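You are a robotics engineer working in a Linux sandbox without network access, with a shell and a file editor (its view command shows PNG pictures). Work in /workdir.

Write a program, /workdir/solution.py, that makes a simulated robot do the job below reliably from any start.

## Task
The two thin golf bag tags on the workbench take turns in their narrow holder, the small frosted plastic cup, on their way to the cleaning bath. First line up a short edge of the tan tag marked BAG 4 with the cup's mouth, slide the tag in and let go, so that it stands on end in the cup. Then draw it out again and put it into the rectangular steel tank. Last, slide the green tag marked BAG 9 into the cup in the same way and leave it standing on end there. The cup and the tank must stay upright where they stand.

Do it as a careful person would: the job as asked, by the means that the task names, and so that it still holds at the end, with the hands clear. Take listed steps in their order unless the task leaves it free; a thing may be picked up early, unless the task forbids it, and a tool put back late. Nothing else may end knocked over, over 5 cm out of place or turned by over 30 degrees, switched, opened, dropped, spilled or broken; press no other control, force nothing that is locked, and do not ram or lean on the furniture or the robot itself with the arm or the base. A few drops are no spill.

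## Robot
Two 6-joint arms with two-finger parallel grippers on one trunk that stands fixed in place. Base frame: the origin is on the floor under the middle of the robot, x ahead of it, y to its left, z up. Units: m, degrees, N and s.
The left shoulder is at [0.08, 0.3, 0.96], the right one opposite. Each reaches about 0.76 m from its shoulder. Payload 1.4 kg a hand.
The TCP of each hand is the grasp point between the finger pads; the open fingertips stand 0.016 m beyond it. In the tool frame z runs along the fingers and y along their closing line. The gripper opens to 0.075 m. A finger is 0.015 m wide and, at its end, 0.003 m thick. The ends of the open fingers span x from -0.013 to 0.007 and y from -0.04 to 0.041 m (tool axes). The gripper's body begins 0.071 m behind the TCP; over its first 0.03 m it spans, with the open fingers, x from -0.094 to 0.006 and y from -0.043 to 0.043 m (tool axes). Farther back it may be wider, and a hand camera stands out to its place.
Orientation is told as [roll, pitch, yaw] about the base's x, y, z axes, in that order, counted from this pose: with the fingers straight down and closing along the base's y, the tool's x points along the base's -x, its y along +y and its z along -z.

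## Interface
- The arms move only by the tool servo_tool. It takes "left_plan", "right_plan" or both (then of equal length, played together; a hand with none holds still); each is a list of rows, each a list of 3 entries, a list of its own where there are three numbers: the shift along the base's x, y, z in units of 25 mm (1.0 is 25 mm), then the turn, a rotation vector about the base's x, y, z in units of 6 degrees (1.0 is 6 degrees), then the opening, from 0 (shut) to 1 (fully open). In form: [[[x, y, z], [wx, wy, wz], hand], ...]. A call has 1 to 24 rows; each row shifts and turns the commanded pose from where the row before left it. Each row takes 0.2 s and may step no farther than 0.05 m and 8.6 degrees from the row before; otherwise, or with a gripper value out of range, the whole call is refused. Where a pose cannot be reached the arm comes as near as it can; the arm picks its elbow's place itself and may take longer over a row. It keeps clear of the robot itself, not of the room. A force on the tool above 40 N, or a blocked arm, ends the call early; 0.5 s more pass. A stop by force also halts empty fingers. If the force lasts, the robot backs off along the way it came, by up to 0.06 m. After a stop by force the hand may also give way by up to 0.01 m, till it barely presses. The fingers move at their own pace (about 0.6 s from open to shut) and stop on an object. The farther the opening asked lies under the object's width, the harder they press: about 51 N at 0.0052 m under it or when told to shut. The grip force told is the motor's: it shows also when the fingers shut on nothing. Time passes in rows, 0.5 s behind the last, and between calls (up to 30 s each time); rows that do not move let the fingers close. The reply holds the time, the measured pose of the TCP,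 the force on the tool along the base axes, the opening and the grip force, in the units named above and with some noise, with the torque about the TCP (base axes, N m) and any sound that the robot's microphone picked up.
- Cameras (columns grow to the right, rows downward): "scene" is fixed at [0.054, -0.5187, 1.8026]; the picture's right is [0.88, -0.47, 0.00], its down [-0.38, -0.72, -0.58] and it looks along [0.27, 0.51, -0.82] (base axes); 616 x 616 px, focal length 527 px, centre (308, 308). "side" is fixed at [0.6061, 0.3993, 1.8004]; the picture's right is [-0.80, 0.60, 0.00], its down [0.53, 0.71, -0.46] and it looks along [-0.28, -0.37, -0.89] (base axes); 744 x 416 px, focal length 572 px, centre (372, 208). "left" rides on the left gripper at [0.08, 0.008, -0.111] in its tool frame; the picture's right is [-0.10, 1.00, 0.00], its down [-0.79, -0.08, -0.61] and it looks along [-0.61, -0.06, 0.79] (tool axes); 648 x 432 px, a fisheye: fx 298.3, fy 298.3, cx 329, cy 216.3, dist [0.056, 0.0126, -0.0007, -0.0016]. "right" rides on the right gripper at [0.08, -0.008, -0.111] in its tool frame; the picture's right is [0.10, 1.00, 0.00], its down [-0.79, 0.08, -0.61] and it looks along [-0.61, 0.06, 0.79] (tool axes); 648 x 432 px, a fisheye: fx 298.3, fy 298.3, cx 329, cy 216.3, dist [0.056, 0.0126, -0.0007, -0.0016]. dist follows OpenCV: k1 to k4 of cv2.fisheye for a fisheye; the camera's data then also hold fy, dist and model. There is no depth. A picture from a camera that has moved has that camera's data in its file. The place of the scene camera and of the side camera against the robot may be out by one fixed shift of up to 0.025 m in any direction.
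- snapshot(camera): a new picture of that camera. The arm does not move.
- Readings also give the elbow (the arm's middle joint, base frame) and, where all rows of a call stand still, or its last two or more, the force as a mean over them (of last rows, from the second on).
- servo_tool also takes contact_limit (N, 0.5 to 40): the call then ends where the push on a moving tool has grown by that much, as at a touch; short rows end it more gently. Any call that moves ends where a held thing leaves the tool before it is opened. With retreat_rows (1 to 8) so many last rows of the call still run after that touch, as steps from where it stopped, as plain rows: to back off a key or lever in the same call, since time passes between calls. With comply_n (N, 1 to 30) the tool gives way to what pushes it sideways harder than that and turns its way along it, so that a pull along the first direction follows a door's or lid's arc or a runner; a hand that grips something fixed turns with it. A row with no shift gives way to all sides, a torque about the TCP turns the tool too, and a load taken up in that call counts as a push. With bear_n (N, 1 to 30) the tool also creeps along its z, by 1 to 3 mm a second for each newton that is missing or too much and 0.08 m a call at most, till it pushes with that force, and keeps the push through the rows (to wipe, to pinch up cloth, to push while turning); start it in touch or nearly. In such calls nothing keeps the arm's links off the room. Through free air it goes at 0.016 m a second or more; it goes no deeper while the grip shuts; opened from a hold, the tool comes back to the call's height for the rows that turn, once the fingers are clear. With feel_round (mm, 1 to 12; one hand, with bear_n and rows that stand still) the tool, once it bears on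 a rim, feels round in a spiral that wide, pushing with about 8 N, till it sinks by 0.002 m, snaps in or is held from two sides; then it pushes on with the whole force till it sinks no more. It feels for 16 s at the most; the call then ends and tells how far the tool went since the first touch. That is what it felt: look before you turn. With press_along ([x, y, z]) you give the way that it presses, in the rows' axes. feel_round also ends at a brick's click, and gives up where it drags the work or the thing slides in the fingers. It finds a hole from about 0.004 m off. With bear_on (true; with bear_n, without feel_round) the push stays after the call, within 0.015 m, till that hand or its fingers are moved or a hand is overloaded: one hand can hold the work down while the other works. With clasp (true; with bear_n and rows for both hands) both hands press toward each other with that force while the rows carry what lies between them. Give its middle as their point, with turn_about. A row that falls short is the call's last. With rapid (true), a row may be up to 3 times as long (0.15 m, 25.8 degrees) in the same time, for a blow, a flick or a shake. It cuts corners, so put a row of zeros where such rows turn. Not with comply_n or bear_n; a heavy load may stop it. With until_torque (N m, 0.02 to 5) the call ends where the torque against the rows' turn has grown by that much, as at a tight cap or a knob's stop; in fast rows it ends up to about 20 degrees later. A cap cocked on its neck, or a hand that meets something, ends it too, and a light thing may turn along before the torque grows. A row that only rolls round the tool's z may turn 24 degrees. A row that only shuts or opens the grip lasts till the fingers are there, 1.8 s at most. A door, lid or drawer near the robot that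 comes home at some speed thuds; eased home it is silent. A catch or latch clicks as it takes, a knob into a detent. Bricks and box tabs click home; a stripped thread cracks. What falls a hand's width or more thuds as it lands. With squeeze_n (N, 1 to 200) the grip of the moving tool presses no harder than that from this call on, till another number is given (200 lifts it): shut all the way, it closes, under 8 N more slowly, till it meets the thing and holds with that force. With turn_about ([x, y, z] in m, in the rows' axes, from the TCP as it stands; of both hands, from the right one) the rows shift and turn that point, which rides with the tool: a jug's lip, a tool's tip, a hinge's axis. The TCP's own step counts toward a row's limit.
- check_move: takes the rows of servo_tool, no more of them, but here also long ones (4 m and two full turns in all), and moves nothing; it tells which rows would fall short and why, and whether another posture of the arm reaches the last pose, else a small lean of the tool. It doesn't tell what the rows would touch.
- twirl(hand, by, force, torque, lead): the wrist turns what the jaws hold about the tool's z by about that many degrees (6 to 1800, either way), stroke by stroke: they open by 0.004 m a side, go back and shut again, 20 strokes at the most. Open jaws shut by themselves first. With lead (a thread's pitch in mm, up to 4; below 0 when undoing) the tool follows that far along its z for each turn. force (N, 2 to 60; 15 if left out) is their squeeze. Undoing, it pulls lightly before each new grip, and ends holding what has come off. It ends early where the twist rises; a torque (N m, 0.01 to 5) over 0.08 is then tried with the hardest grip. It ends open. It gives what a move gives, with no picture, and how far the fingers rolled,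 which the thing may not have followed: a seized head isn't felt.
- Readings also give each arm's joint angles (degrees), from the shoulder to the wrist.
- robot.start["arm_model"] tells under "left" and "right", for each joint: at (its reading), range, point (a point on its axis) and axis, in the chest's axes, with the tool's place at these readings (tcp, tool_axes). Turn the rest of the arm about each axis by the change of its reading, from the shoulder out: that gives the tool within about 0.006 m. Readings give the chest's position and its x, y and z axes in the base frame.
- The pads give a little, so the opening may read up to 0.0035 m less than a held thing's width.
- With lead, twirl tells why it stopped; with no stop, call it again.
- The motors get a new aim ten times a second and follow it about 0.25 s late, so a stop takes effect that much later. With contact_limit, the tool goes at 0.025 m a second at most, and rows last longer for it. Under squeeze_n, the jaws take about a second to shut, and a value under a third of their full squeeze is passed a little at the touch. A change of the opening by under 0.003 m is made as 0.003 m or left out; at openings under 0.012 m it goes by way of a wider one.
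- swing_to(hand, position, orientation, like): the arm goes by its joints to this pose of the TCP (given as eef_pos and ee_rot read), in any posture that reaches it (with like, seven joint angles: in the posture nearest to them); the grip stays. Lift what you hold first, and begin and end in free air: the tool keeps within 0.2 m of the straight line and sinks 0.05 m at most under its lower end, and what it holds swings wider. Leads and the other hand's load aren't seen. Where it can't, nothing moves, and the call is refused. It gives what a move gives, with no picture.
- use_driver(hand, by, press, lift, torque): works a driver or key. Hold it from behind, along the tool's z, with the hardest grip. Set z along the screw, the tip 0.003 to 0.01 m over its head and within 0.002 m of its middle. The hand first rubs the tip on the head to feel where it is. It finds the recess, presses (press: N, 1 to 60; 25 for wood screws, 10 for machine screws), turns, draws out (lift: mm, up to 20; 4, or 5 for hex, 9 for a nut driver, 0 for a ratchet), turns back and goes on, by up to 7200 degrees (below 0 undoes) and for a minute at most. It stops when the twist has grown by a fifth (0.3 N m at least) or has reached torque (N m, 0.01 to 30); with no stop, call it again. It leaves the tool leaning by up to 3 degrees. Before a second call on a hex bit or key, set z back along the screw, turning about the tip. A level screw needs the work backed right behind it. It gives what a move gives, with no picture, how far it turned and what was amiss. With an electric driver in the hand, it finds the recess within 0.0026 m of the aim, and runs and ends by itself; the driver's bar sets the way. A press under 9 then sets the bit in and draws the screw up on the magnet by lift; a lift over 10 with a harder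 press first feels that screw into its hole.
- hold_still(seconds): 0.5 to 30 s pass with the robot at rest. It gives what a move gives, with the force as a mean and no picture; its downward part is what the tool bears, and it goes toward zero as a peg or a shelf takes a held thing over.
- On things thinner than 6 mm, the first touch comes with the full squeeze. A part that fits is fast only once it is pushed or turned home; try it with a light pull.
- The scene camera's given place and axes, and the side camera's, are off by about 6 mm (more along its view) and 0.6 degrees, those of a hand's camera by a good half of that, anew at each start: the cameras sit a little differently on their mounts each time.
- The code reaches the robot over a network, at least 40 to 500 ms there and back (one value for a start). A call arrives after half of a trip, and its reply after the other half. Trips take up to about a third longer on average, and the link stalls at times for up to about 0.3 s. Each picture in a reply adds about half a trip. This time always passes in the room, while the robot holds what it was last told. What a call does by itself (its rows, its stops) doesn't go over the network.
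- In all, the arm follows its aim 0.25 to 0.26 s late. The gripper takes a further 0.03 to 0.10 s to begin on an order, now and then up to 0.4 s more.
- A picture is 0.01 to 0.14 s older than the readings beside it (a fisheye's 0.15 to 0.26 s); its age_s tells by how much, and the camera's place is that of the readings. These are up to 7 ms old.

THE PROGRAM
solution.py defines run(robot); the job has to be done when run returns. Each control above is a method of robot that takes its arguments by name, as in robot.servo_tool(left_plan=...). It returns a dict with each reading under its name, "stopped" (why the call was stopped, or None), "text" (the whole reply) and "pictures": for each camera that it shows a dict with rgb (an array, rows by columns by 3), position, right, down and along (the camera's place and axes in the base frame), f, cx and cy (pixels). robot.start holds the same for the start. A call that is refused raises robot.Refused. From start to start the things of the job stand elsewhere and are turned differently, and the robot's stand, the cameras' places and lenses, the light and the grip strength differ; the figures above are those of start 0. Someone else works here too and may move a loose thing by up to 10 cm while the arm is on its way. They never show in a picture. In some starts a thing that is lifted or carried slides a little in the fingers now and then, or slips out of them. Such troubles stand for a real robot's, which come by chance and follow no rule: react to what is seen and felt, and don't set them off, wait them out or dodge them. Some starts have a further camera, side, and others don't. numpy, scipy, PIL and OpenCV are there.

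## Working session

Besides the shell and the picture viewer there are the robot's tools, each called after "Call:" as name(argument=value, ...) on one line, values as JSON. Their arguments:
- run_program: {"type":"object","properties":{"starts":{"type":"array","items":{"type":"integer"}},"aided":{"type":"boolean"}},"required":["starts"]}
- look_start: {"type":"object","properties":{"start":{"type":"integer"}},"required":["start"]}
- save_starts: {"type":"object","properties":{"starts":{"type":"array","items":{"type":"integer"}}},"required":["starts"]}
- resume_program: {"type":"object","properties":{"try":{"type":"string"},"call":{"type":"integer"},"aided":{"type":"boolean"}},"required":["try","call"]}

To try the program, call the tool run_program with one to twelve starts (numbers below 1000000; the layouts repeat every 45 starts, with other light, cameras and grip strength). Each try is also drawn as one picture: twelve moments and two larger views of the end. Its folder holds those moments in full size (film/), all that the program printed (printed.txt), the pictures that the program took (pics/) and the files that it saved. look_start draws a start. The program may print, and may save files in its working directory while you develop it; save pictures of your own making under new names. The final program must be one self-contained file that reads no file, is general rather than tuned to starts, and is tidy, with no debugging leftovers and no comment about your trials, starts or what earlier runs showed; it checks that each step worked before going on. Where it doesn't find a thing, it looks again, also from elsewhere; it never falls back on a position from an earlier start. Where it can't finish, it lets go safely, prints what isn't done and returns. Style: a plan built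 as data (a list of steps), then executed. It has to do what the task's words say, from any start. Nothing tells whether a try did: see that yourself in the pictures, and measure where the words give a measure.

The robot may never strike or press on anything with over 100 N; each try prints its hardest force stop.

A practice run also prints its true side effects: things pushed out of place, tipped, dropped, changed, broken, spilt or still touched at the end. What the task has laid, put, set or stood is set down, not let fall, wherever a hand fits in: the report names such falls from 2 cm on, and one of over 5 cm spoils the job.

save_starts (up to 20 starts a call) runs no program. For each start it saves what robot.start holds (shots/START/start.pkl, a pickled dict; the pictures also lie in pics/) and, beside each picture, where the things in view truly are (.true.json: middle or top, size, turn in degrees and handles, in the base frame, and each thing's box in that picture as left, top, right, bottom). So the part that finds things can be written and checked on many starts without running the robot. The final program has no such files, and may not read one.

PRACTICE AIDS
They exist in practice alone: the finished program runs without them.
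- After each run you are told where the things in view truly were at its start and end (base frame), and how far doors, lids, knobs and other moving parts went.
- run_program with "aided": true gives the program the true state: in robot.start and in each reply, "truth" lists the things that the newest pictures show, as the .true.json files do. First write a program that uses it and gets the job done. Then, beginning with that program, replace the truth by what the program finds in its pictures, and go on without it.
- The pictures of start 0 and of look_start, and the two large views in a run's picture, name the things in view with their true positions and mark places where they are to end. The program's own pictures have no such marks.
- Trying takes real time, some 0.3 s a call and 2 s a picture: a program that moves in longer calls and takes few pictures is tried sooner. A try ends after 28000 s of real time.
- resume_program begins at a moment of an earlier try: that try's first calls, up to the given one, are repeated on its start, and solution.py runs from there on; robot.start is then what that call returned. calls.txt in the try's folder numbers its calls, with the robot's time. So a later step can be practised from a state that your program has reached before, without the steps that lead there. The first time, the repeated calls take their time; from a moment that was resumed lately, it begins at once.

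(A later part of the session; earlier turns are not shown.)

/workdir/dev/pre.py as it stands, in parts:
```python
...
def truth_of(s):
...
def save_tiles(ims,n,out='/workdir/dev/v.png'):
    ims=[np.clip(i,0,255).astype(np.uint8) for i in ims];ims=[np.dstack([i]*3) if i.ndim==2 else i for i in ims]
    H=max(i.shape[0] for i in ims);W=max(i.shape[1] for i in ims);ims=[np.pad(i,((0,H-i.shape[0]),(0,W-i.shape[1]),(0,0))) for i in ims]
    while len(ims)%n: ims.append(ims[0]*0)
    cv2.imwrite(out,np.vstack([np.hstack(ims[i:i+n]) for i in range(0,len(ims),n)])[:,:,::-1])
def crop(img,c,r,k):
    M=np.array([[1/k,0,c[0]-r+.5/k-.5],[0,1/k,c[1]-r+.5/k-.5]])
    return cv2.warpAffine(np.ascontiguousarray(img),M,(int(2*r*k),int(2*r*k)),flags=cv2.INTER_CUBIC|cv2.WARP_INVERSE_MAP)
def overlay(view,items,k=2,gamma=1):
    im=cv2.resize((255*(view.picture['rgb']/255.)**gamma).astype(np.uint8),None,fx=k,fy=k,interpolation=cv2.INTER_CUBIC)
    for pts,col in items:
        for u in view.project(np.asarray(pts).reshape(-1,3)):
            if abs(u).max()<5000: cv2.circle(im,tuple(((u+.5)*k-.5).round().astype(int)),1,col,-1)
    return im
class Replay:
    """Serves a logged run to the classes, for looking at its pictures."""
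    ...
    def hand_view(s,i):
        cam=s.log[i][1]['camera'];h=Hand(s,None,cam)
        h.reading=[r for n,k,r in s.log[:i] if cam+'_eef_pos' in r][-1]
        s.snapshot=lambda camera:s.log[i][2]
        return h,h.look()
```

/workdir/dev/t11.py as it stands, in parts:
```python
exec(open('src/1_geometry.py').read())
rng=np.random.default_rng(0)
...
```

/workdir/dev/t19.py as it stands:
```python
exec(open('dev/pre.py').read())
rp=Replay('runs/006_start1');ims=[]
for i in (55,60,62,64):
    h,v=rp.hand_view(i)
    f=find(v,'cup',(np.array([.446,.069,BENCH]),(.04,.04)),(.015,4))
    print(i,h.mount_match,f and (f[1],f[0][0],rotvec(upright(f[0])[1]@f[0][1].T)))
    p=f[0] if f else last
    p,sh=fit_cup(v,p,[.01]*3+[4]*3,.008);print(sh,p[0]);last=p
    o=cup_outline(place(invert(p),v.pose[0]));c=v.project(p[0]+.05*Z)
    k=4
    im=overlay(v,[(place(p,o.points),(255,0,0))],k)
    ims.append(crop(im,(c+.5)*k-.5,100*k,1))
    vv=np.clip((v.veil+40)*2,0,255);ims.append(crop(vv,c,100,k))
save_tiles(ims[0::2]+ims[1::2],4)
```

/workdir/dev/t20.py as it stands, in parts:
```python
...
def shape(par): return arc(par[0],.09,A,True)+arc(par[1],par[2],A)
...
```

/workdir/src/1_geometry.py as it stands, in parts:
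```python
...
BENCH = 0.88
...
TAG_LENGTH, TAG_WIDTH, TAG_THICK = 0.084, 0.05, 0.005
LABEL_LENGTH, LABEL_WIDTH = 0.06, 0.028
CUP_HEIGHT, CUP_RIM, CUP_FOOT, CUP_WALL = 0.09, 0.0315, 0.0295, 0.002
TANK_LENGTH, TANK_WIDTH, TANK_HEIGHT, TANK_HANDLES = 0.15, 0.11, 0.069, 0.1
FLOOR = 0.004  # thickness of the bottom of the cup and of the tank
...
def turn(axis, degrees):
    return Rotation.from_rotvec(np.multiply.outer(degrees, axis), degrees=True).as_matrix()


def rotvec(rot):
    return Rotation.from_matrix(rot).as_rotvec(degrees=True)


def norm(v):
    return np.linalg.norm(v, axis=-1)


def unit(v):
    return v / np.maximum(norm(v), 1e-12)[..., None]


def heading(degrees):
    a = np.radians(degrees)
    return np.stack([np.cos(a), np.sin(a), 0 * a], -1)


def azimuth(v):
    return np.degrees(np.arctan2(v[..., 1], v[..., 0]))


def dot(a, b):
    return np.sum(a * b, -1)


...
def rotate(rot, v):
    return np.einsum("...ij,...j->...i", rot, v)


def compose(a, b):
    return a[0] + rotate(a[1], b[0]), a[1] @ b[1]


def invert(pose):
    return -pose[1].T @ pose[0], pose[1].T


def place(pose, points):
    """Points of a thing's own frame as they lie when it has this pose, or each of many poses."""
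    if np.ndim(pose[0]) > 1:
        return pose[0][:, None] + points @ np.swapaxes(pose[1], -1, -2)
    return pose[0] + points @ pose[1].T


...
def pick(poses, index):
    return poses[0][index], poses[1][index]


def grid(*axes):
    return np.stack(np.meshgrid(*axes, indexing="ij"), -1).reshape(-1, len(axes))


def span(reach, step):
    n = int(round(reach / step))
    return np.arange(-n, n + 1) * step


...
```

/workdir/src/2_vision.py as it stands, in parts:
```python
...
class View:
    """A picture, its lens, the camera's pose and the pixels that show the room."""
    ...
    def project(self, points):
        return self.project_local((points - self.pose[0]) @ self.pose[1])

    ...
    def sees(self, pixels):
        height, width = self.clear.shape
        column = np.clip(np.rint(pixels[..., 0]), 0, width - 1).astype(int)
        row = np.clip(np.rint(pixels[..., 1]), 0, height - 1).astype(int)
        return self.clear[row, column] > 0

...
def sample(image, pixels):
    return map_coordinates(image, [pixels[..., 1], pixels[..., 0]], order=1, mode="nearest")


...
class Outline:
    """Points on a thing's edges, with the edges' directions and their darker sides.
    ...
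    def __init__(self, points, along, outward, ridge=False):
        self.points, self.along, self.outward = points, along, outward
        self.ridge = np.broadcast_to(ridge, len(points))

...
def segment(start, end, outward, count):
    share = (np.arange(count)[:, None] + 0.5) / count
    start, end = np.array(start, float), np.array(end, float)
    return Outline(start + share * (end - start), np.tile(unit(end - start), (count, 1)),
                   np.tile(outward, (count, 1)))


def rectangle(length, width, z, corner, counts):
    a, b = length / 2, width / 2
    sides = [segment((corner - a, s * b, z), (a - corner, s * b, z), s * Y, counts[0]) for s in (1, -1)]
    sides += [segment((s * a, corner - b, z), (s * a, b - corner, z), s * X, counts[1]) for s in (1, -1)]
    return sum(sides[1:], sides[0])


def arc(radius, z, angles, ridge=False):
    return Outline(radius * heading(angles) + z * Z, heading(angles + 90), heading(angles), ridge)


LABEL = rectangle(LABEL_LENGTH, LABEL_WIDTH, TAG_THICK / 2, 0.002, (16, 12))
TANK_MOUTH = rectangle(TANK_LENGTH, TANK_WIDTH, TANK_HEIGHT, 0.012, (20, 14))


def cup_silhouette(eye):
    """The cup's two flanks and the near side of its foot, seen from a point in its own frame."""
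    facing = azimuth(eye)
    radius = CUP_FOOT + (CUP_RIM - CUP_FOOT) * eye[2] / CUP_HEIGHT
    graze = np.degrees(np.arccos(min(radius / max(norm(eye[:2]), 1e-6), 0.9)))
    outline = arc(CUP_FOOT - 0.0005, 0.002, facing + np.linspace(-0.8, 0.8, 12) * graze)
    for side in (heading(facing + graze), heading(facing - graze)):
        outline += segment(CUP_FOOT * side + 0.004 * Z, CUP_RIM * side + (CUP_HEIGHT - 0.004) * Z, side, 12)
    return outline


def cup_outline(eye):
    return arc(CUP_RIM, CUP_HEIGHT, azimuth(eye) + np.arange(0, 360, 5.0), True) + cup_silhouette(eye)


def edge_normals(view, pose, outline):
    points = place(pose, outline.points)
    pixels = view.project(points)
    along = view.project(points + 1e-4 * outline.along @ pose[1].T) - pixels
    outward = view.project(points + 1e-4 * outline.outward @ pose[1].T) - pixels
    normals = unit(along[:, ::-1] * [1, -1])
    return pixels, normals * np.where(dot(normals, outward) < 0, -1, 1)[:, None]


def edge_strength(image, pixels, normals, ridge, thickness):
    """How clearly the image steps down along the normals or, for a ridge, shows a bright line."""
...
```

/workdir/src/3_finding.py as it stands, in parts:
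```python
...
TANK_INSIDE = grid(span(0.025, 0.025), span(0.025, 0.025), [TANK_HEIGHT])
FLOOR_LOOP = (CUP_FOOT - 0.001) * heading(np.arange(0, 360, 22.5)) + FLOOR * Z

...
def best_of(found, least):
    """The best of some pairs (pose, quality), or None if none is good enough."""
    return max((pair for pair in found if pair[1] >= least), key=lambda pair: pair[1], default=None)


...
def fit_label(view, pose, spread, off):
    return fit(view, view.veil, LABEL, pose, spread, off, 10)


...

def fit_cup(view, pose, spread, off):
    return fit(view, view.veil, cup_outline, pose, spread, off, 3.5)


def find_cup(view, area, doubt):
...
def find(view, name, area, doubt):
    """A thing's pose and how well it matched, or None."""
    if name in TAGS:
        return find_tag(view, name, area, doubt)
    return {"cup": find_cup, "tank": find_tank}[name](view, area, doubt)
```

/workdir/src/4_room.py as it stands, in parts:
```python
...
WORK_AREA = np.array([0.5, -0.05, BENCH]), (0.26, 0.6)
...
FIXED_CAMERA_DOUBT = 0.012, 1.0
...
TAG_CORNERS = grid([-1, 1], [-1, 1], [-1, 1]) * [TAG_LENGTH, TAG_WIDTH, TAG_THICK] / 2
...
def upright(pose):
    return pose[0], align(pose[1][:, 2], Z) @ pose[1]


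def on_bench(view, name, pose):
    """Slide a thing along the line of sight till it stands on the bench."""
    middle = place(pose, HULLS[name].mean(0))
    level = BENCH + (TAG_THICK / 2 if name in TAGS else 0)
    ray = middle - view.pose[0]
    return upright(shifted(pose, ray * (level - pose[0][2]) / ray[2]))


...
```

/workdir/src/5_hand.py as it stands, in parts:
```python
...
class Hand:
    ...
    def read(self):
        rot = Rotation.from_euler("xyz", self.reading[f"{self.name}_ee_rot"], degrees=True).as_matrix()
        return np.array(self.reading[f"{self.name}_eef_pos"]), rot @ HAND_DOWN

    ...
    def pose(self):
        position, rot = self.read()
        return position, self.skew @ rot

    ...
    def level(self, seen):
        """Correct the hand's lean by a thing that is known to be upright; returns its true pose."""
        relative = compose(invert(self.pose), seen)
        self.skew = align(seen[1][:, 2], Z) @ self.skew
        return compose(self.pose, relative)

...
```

```bash
cd /workdir; cat dev/t14.py; python3 - <<'EOF'
import re
def sub(f,a,b):
    s=open(f).read();assert a in s,(f,a);open(f,'w').write(s.replace(a,b))
sub('src/1_geometry.py','CUP_HEIGHT, CUP_RIM, CUP_FOOT, CUP_WALL = 0.09, 0.0315, 0.0295, 0.002','CUP_HEIGHT, CUP_WALL = 0.09, 0.002\nCUP_RIM, CUP_FOOT = 0.0312, 0.0284  # radii at the middle of the wall')
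s=open('src/2_vision.py').read()
a=s.index('def cup_silhouette');b=s.index('def edge_normals')
s=s[:a]+'''def cup_outline(eye):
    """The cup's rim, floor and two flanks, seen from a point in its own frame."""
    facing = azimuth(eye)
    radius = CUP_FOOT + (CUP_RIM - CUP_FOOT) * eye[2] / CUP_HEIGHT
    graze = np.degrees(np.arccos(min(radius / max(norm(eye[:2]), 1e-6), 0.9)))
    outline = arc(CUP_RIM, CUP_HEIGHT, facing + np.arange(0, 360, 5.0), ridge=True)
    outline += arc(CUP_FOOT - CUP_WALL / 2, FLOOR, facing + np.arange(0, 360, 12.0))
    for side in (heading(facing + graze), heading(facing - graze)):
        outline += segment((CUP_FOOT + CUP_WALL / 4) * side + FLOOR * Z,
                           (CUP_RIM + CUP_WALL / 4) * side + CUP_HEIGHT * Z, side, 10)
    return outline


'''+s[b:]
open('src/2_vision.py','w').write(s)
sub('src/3_finding.py','FLOOR_LOOP = (CUP_FOOT - 0.001) *','FLOOR_LOOP = (CUP_FOOT - CUP_WALL / 2) *')
EOF
python3 dev/t19.py
cat > dev/t22.py <<'EOF'
exec(open('dev/pre.py').read())
for s in range(int(sys.argv[1]),int(sys.argv[2])):
    st,T=truth_of(s);o=[]
    for cam in ('scene','side'):
        if cam not in st['pictures']: continue
        v=View(st['pictures'][cam]);best_of=lambda f,l:sorted(f,key=lambda p:-p[1])
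        f=find_cup(v,WORK_AREA,FIXED_CAMERA_DOUBT)
        d=[(round(float(q),2),int(norm(on_bench(v,'cup',p)[0]-T['cup'][0])*1000)) for p,q in f]
        o.append(f"{cam} true {[x for x in d if x[1]<70][:1]} false {[x for x in d if x[1]>=70][:1]}")
    print(s,o,flush=True)
EOF
(OMP_NUM_THREADS=1 python3 dev/t22.py 0 30 > dev/o1.txt &  OMP_NUM_THREADS=1 python3 dev/t22.py 30 60 > dev/o2.txt; wait); cat dev/o1.txt dev/o2.txt
```

```text
exec(open('dev/pre.py').read())
AREA=(np.array([.5,-.05,BENCH]),(.26,.6))
for s in range(int(sys.argv[1]),int(sys.argv[2])):
    st,T=truth_of(s)
    for c in('scene','side'):
        v=View(st['pictures'][c]);out=f'{s:2} {c:5}';D=(.012,1);t=time.time();E=[];bad=False
        for nm,h,z in(('tan',0,.0025),('green',0,.0025),('cup',.045,0),('tank',.075,0)):
            r=find(v,nm,AREA,D)
            if r is None: out+=f' | {nm} --'.ljust(24);bad=True;continue
            p=r[0][0]+h*Z;d=p-v.pose[0];p=p+d*(BENCH+h+z-p[2])/d[2];e=(p-T[nm][0])[:2]*1000;E.append(e)
            out+=f' | {nm} {r[1]:.2f} {e[0]:.0f},{e[1]:.0f}'.ljust(24);bad|=r[1]<.7
        sp=np.ptp(E,axis=0).max()
        print(out,f'{time.time()-t:.1f}s spread {sp:.0f}','!' if bad or sp>14 else '',flush=True)
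55 0.8666666666666667 (np.float64(0.7229628149380627), array([0.438, 0.061, 0.886]), array([-0.534, -1.765, -0.   ]))
0.8688524590163934 [0.438 0.061 0.886]
60 1.0 (np.float64(0.8137473071748379), array([0.445, 0.062, 0.886]), array([1.779, 0.269, 0.   ]))
0.9262295081967213 [0.445 0.062 0.886]
62 1.0 (np.float64(0.5589853775118062), array([0.445, 0.065, 0.887]), array([ 1.673,  0.625, -0.   ]))
0.8442622950819673 [0.445 0.065 0.887]
64 1.0 (np.float64(0.5157247418343772), array([0.444, 0.064, 0.886]), array([1.68 , 0.654, 0.   ]))
0.8070175438596491 [0.444 0.064 0.886]
0 ['scene true [(0.66, 10)] false [(0.21, 423)]', 'side true [(0.89, 8)] false [(0.29, 207)]']
1 ['scene true [(0.77, 22)] false [(0.28, 615)]', 'side true [(0.86, 9)] false [(0.3, 212)]']
2 ['scene true [(0.77, 5)] false [(0.31, 180)]', 'side true [(0.84, 10)] false [(0.4, 337)]']
3 ['scene true [(0.87, 32)] false [(0.32, 538)]', 'side true [(0.99, 21)] false [(0.37, 199)]']
4 ['scene true [(0.9, 26)] false [(0.36, 160)]', 'side true [(0.64, 15)] false [(0.35, 529)]']
5 ['scene true [(0.94, 8)] false [(0.26, 464)]', 'side true [(0.77, 18)] false [(0.27, 483)]']
6 ['scene true [(0.87, 26)] false [(0.22, 194)]', 'side true [(0.93, 22)] false [(0.37, 200)]']
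7 ['scene true [(0.8, 10)] false [(0.31, 471)]', 'side true [(0.57, 18)] false [(0.24, 191)]']
8 ['scene true [(0.98, 17)] false [(0.29, 216)]', 'side true [(0.72, 26)] false [(0.31, 228)]']
9 ['scene true [(0.66, 19)] false [(0.2, 405)]', 'side true [(0.94, 21)] false [(0.3, 517)]']
10 ['scene true [(0.96, 18)] false [(0.18, 376)]', 'side true [(0.74, 15)] false [(0.31, 248)]']
11 ['scene true [(1.0, 7)] false [(0.26, 223)]', 'side true [(0.68, 26)] false [(0.21, 257)]']
12 ['scene true [(0.89, 24)] false [(0.28, 486)]', 'side true [(0.91, 11)] false [(0.33, 214)]']
13 ['scene true [(0.81, 14)] false [(0.21, 434)]', 'side true [(0.86, 26)] false [(0.22, 523)]']
14 ['scene true [(0.98, 57)] false [(0.26, 277)]', 'side true [(0.88, 20)] false [(0.36, 234)]']
15 ['scene true [(0.87, 24)] false [(0.19, 154)]', 'side true [(0.85, 6)] false [(0.5, 249)]']
16 ['scene true [(0.93, 17)] false [(0.34, 103)]', 'side true [(0.73, 15)] false [(0.45, 352)]']
17 ['scene true [(0.92, 27)] false [(0.27, 216)]', 'side true [(0.64, 16)] false [(0.38, 311)]']
18 ['scene true [(0.87, 27)] false [(0.21, 158)]', 'side true [(0.68, 16)] false [(0.31, 549)]']
19 ['scene true [(0.67, 11)] false [(0.24, 121)]', 'side true [(0.86, 23)] false [(0.28, 129)]']
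20 ['scene true [(0.82, 24)] false [(0.26, 136)]', 'side true [(0.83, 9)] false [(0.25, 126)]']
21 ['scene true [(0.65, 18)] false [(0.24, 275)]', 'side true [(0.87, 23)] false [(0.3, 384)]']
22 ['scene true [(0.9, 24)] false [(0.18, 266)]', 'side true [(0.6, 11)] false [(0.35, 486)]']
23 ['scene true [(0.91, 29)] false [(0.36, 137)]', 'side true [(0.94, 11)] false [(0.29, 183)]']
24 ['scene true [(1.0, 28)] false [(0.37, 543)]', 'side true [(0.94, 16)] false [(0.29, 279)]']
25 ['scene true [(0.7, 18)] false [(0.23, 267)]', 'side true [(0.96, 10)] false [(0.29, 204)]']
26 ['scene true [(0.83, 12)] false [(0.31, 367)]', 'side true [(0.93, 16)] false [(0.41, 295)]']
27 ['scene true [(0.73, 11)] false [(0.3, 507)]', 'side true [(0.85, 3)] false [(0.32, 207)]']
28 ['scene true [(0.91, 28)] false [(0.29, 301)]', 'side true [(0.61, 22)] false [(0.25, 133)]']
29 ['scene true [(0.74, 25)] false [(0.34, 146)]', 'side true [(0.77, 14)] false [(0.32, 417)]']
30 ['scene true [(0.75, 27)] false [(0.28, 195)]', 'side true [(0.9, 18)] false [(0.25, 529)]']
31 ['scene true [(0.72, 16)] false [(0.27, 547)]', 'side true [(0.9, 21)] false [(0.24, 395)]']
32 ['scene true [(0.97, 16)] false [(0.22, 211)]', 'side true [(0.75, 18)] false [(0.3, 310)]']
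33 ['scene true [(0.66, 21)] false [(0.25, 166)]', 'side true [(0.82, 17)] false [(0.33, 585)]']
34 ['scene true [(0.84, 27)] false [(0.25, 514)]', 'side true [(0.69, 16)] false [(0.33, 188)]']
35 ['scene true [(0.81, 23)] false [(0.25, 224)]', 'side true [(0.8, 19)] false [(0.41, 417)]']
36 ['scene true [(0.65, 8)] false [(0.38, 410)]', 'side true [(0.81, 14)] false [(0.32, 129)]']
37 ['scene true [(0.89, 34)] false [(0.22, 208)]', 'side true [(0.73, 13)] false [(0.35, 426)]']
38 ['scene true [(0.98, 13)] false [(0.27, 548)]', 'side true [(0.65, 1)] false [(0.33, 328)]']
39 ['scene true [(0.87, 5)] false [(0.27, 189)]', 'side true [(0.59, 6)] false [(0.28, 175)]']
40 ['scene true [(0.86, 12)] false [(0.3, 575)]', 'side true [(0.92, 13)] false [(0.28, 183)]']
41 ['scene true [(0.71, 8)] false [(0.23, 361)]', 'side true [(0.63, 11)] false [(0.26, 101)]']
42 ['scene true [(0.83, 34)] false [(0.25, 237)]', 'side true [(0.92, 19)] false [(0.27, 530)]']
43 ['scene true [(0.89, 28)] false [(0.32, 433)]', 'side true [(0.86, 21)] false [(0.28, 387)]']
44 ['scene true [(0.9, 2)] false [(0.22, 135)]', 'side true [(0.68, 6)] false [(0.32, 361)]']
45 ['scene true [(0.7, 26)] false [(0.25, 454)]', 'side true [(0.94, 16)] false [(0.27, 174)]']
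46 ['scene true [(0.84, 14)] false [(0.2, 253)]', 'side true [(0.76, 19)] false [(0.37, 338)]']
47 ['scene true [(0.85, 29)] false [(0.39, 254)]', 'side true [(0.84, 11)] false [(0.4, 328)]']
48 ['scene true [(0.87, 21)] false [(0.33, 245)]', 'side true [(0.8, 21)] false [(0.27, 401)]']
49 ['scene true [(0.98, 13)] false [(0.35, 361)]', 'side true [(0.84, 15)] false [(0.33, 434)]']
50 ['scene true [(0.84, 24)] false [(0.2, 260)]', 'side true [(0.74, 19)] false [(0.27, 696)]']
51 ['scene true [(0.98, 21)] false [(0.27, 255)]', 'side true [(0.86, 14)] false [(0.38, 246)]']
52 ['scene true [(1.0, 16)] false [(0.26, 585)]', 'side true [(0.72, 19)] false [(0.29, 346)]']
53 ['scene true [(0.97, 19)] false [(0.27, 125)]', 'side true [(0.63, 14)] false [(0.18, 418)]']
54 ['scene true [(0.85, 27)] false [(0.3, 233)]', 'side true [(0.84, 25)] false [(0.23, 176)]']
55 ['scene true [(0.9, 16)] false [(0.39, 640)]', 'side true [(0.72, 15)] false [(0.34, 255)]']
56 ['scene true [(0.98, 28)] false [(0.32, 243)]', 'side true [(0.83, 23)] false [(0.35, 397)]']
57 ['scene true [(0.9, 25)] false [(0.22, 394)]', 'side true [(0.84, 16)] false [(0.24, 303)]']
58 ['scene true [(0.67, 19)] false [(0.29, 171)]', 'side true [(0.61, 23)] false [(0.18, 278)]']
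59 ['scene true [(0.86, 18)] false [(0.26, 473)]', 'side true [(0.94, 12)] false [(0.4, 486)]']
```

```bash
cd /workdir; python3 - <<'EOF'
def sub(f,a,b):
    s=open(f).read();assert a in s,(f,a);open(f,'w').write(s.replace(a,b))
sub('src/2_vision.py','''TANK_MOUTH = rectangle(TANK_LENGTH, TANK_WIDTH, TANK_HEIGHT, 0.012, (20, 14))
''','''TAG_EDGE = rectangle(TAG_LENGTH, TAG_WIDTH, 0, 0.004, (14, 12))
TANK_MOUTH = rectangle(TANK_LENGTH, TANK_WIDTH, TANK_HEIGHT, 0.012, (20, 14))


def tag_outline(eye):
    """A tag's silhouette, seen from a point (or each of many) in its own frame."""
    sight = eye[..., None, :] - TAG_EDGE.points
    face = -np.sign(dot(sight, TAG_EDGE.outward) * sight[..., 2])[..., None] * Z
    return Outline(TAG_EDGE.points + TAG_THICK / 2 * face, TAG_EDGE.along, TAG_EDGE.outward + face)
''')
sub('src/2_vision.py','self.ridge = np.broadcast_to(ridge, len(points))','self.ridge = np.broadcast_to(ridge, len(along))')
sub('src/3_finding.py','''def fit_cup(''','''def tag_tint(view, name):
    """An image in which a tag is brighter than frosted plastic and steel."""
    return -view.veil if name == "tan" else view.green - view.red


def best_silhouette(view, image, poses, cap):
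    """Of many poses for a tag, the one that stands out most from what lies around it, and by how much."""
    eye = rotate(np.swapaxes(poses[1], 1, 2), view.pose[0] - poses[0])
    outline = tag_outline(eye)
    across = unit(np.cross(outline.along, eye[:, None] - outline.points))
    across *= 0.0018 * np.sign(dot(across, outline.outward))[..., None]
    inner, outer = (view.project(place(poses, outline.points + side * across)) for side in (-1, 1))
    seen = view.sees(inner) & view.sees(outer)
    rise = np.tanh((sample(image, inner) - sample(image, outer)) / cap)
    scores = np.sum(rise * seen, -1) / np.maximum(seen.sum(-1), 0.6 * seen.shape[-1])
    return pick(poses, scores.argmax()), scores.max()


def standing_pose(foot, facing, lean=0.0):
    """A tag on end: its x axis up, its z axis towards an azimuth, to which its top leans."""
    rot = turn(Z, facing) @ turn(Y, lean) @ np.array([Z, -Y, X]).T
    return foot + rot[..., 0] * TAG_LENGTH / 2, rot


def find_tag_in_cup(view, name, cup):
    facing, bottom, top, along = grid(np.arange(0, 180, 4.0), span(0.009, 0.003), span(0.015, 0.0015),
                                      span(0.002, 0.002)).T
    foot = cup[0] + FLOOR * Z + bottom[:, None] * heading(facing) + along[:, None] * heading(facing + 90)
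    poses = standing_pose(foot, facing, np.degrees(np.arcsin((top - bottom) / TAG_LENGTH)))
    return best_of([best_silhouette(view, tag_tint(view, name), poses, 15)], 0.5)


def fit_cup(''')
EOF
cat > dev/t23.py <<'EOF'
exec(open('dev/pre.py').read())
rp=Replay('runs/006_start1');ims=[]
for i in (55,60,62,64):
    h,v=rp.hand_view(i)
    p=find(v,'cup',(np.array([.446,.069,BENCH]),(.04,.04)),(.015,4))[0]
    c=h.level(p);v.pose=compose(h.pose,h.mount);t=time.time()
    bo=best_of;best_of=lambda f,l:f[0]
    g=find_tag_in_cup(v,'green',c);q,s=find_tag_in_cup(v,'tan',c);best_of=bo
    print(i,s,g[1],(place(q,.042*X)-c[0])*1000,(place(q,-.042*X)-c[0])*1000,azimuth(q[1][:,2]),time.time()-t)
    o=tag_outline(place(invert(q),v.pose[0]));cc=v.project(c[0]+.05*Z);k=3
    ims.append(crop(overlay(v,[(place(q,o.points),(255,0,0))],k),(cc+.5)*k-.5,80*k,1))
save_tiles(ims,4)
EOF
python3 dev/t23.py
```

```text
55 0.4886956581702599 0.5605208323552058 [12.305  8.808 87.516] [4.359 4.583 4.   ] 28.0 1.6445188522338867
60 0.8151019903329703 0.43540202654325044 [10.884  5.435 86.65 ] [-1.251 -3.381  4.   ] 36.0 1.584272861480713
62 0.7713963435246394 0.3836799401503343 [12.508  5.458 86.364] [-1.484 -3.286  4.   ] 31.999999999999993 1.4554286003112793
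64 0.81639341207651 0.37136547382061297 [12.508  5.458 86.364] [-1.484 -3.286  4.   ] 31.999999999999993 1.333794355392456
```

View /workdir/dev/v.png

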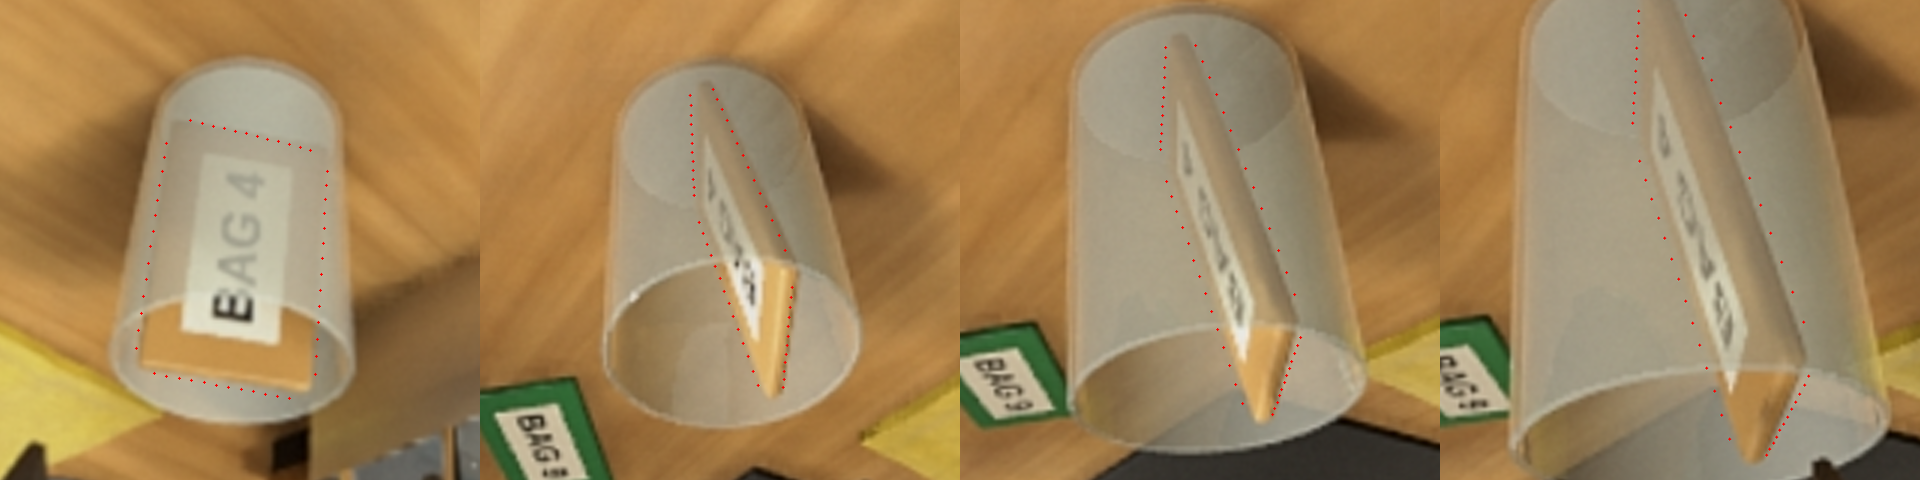

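```bash
cd /workdir; cat > dev/t24.py <<'EOF'
exec(open('dev/pre.py').read())
rp=Replay('runs/006_start1')
for i in (60,62,64):
    h,v=rp.hand_view(i)
    p=find(v,'cup',(np.array([.446,.069,BENCH]),(.04,.04)),(.015,4))[0]
    c=h.level(p);v.pose=compose(h.pose,h.mount)
    g=find(v,'green',WORK_AREA,(.02,.3));print(i,c[0]*1000,g and (g[0][0]*1000,g[1],rotvec(upright(g[0])[1]@g[0][1].T)),v.pose[0])
h,v=rp.hand_view(55)
p=find(v,'cup',(np.array([.446,.069,BENCH]),(.04,.04)),(.015,4))[0];c=h.level(p);v.pose=compose(h.pose,h.mount)
best_of=lambda f,l:f[0]
q,s=find_tag_in_cup(v,'tan',c)
q=q[0],q[1]@turn(X,180)
q,s=fit_label(v,q,[.01]*3+[5]*3,.005);print(s,(place(q,TAG_CORNERS)-c[0])*1000)
print([t for t in rp.log[63][2]['truth']][:0],json.dumps(rp.log[64][2]['truth'])[:1500])
EOF
python3 dev/t24.py
```

```text
60 [443.932  67.78  884.952] (array([ 472.918, -101.444,  890.065]), np.float64(1.0), array([ 0.196,  0.184, -0.   ])) [0.333 0.199 1.123]
62 [443.332  69.605 886.041] (array([471.889, -99.022, 891.271]), np.float64(1.0), array([0.306, 0.312, 0.   ])) [0.33  0.207 1.057]
64 [442.809  67.332 885.867] (array([ 471.143, -102.274,  890.507]), np.float64(0.9821428571428571), array([ 0.206,  0.301, -0.   ])) [0.351 0.18  1.026]
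0.5357142857142857 [[ 20.099 -14.753   0.035]
 [ 15.918 -17.363   0.879]
 [ -6.361  27.672   0.162]
 [-10.541  25.062   1.005]
 [ 32.237  -7.43   82.83 ]
 [ 28.057 -10.04   83.674]
 [  5.778  34.995  82.957]
 [  1.597  32.385  83.801]]
[] [{"name": "bag tag", "centre": [0.45, 0.072, 0.926], "size": [0.084, 0.05, 0.005], "yaw": -146.0, "tilt": 79, "foot_top_z": [0.884, 0.967]}, {"name": "dosing cup", "top": [0.446, 0.069, 0.884], "size": [0.041, 0.041], "yaw": -64.0}, {"name": "ultrasonic pot", "top": [0.456, 0.245, 0.884], "size": [0.144, 0.104], "yaw": -84.0}, {"name": "bag tag", "centre": [0.475, -0.103, 0.882], "size": [0.084, 0.05, 0.005], "yaw": -48.0, "tilt": 0, "foot_top_z": [0.88, 0.885]}, {"name": "clear dosing cup", "centre": [0.446, 0.069, 0.925], "size": [0.066, 0.064, 0.09], "yaw": -64.0, "tilt": 0, "foot_top_z": [0.88, 0.97]}, {"name": "lift-out tank of the ultrasonic bath", "centre": [0.456, 0.245, 0.93], "size": [0.153, 0.11, 0.1], "yaw": -84.0, "tilt": 0, "foot_top_z": [0.88, 0.98], "handles": [[0.448, 0.318, 0.978], [0.464, 0.172, 0.978]]}, {"name": "wooden shoe brush", "centre": [0.57, 0.3, 0.899], "size": [0.14, 0.044, 0.038], "yaw": -90.0, "tilt": 0, "foot_top_z": [0.88, 0.918]}, {"name": "polishing cloth", "centre": [0.702, 0.068, 0.883], "corners": [[0.597, -0.026, 0.883], [0.796, -0.032, 0.883], [0.802, 0.165, 0.884], [0.603, 0.171, 0.884]], "top_z": 0.885, "own_corners": [[0.603, 0.171, 0.884], [0.597, -0.026, 0.883], [0.796, -0.032, 0.883], [0.802, 0.165, 0.884]], "lies_open": 1.0}, {"name": "screw of the shaft vise", "centre": [0.29, -0.57, 0.961], "handles": [[0.242, -0.57, 0.995]], "moves": "turns", "axis": [1.0, 0.0, 0.0], "pivot": [0.28, -0.57, 0.93], "now": 0.0, "shut_open": [0.
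```

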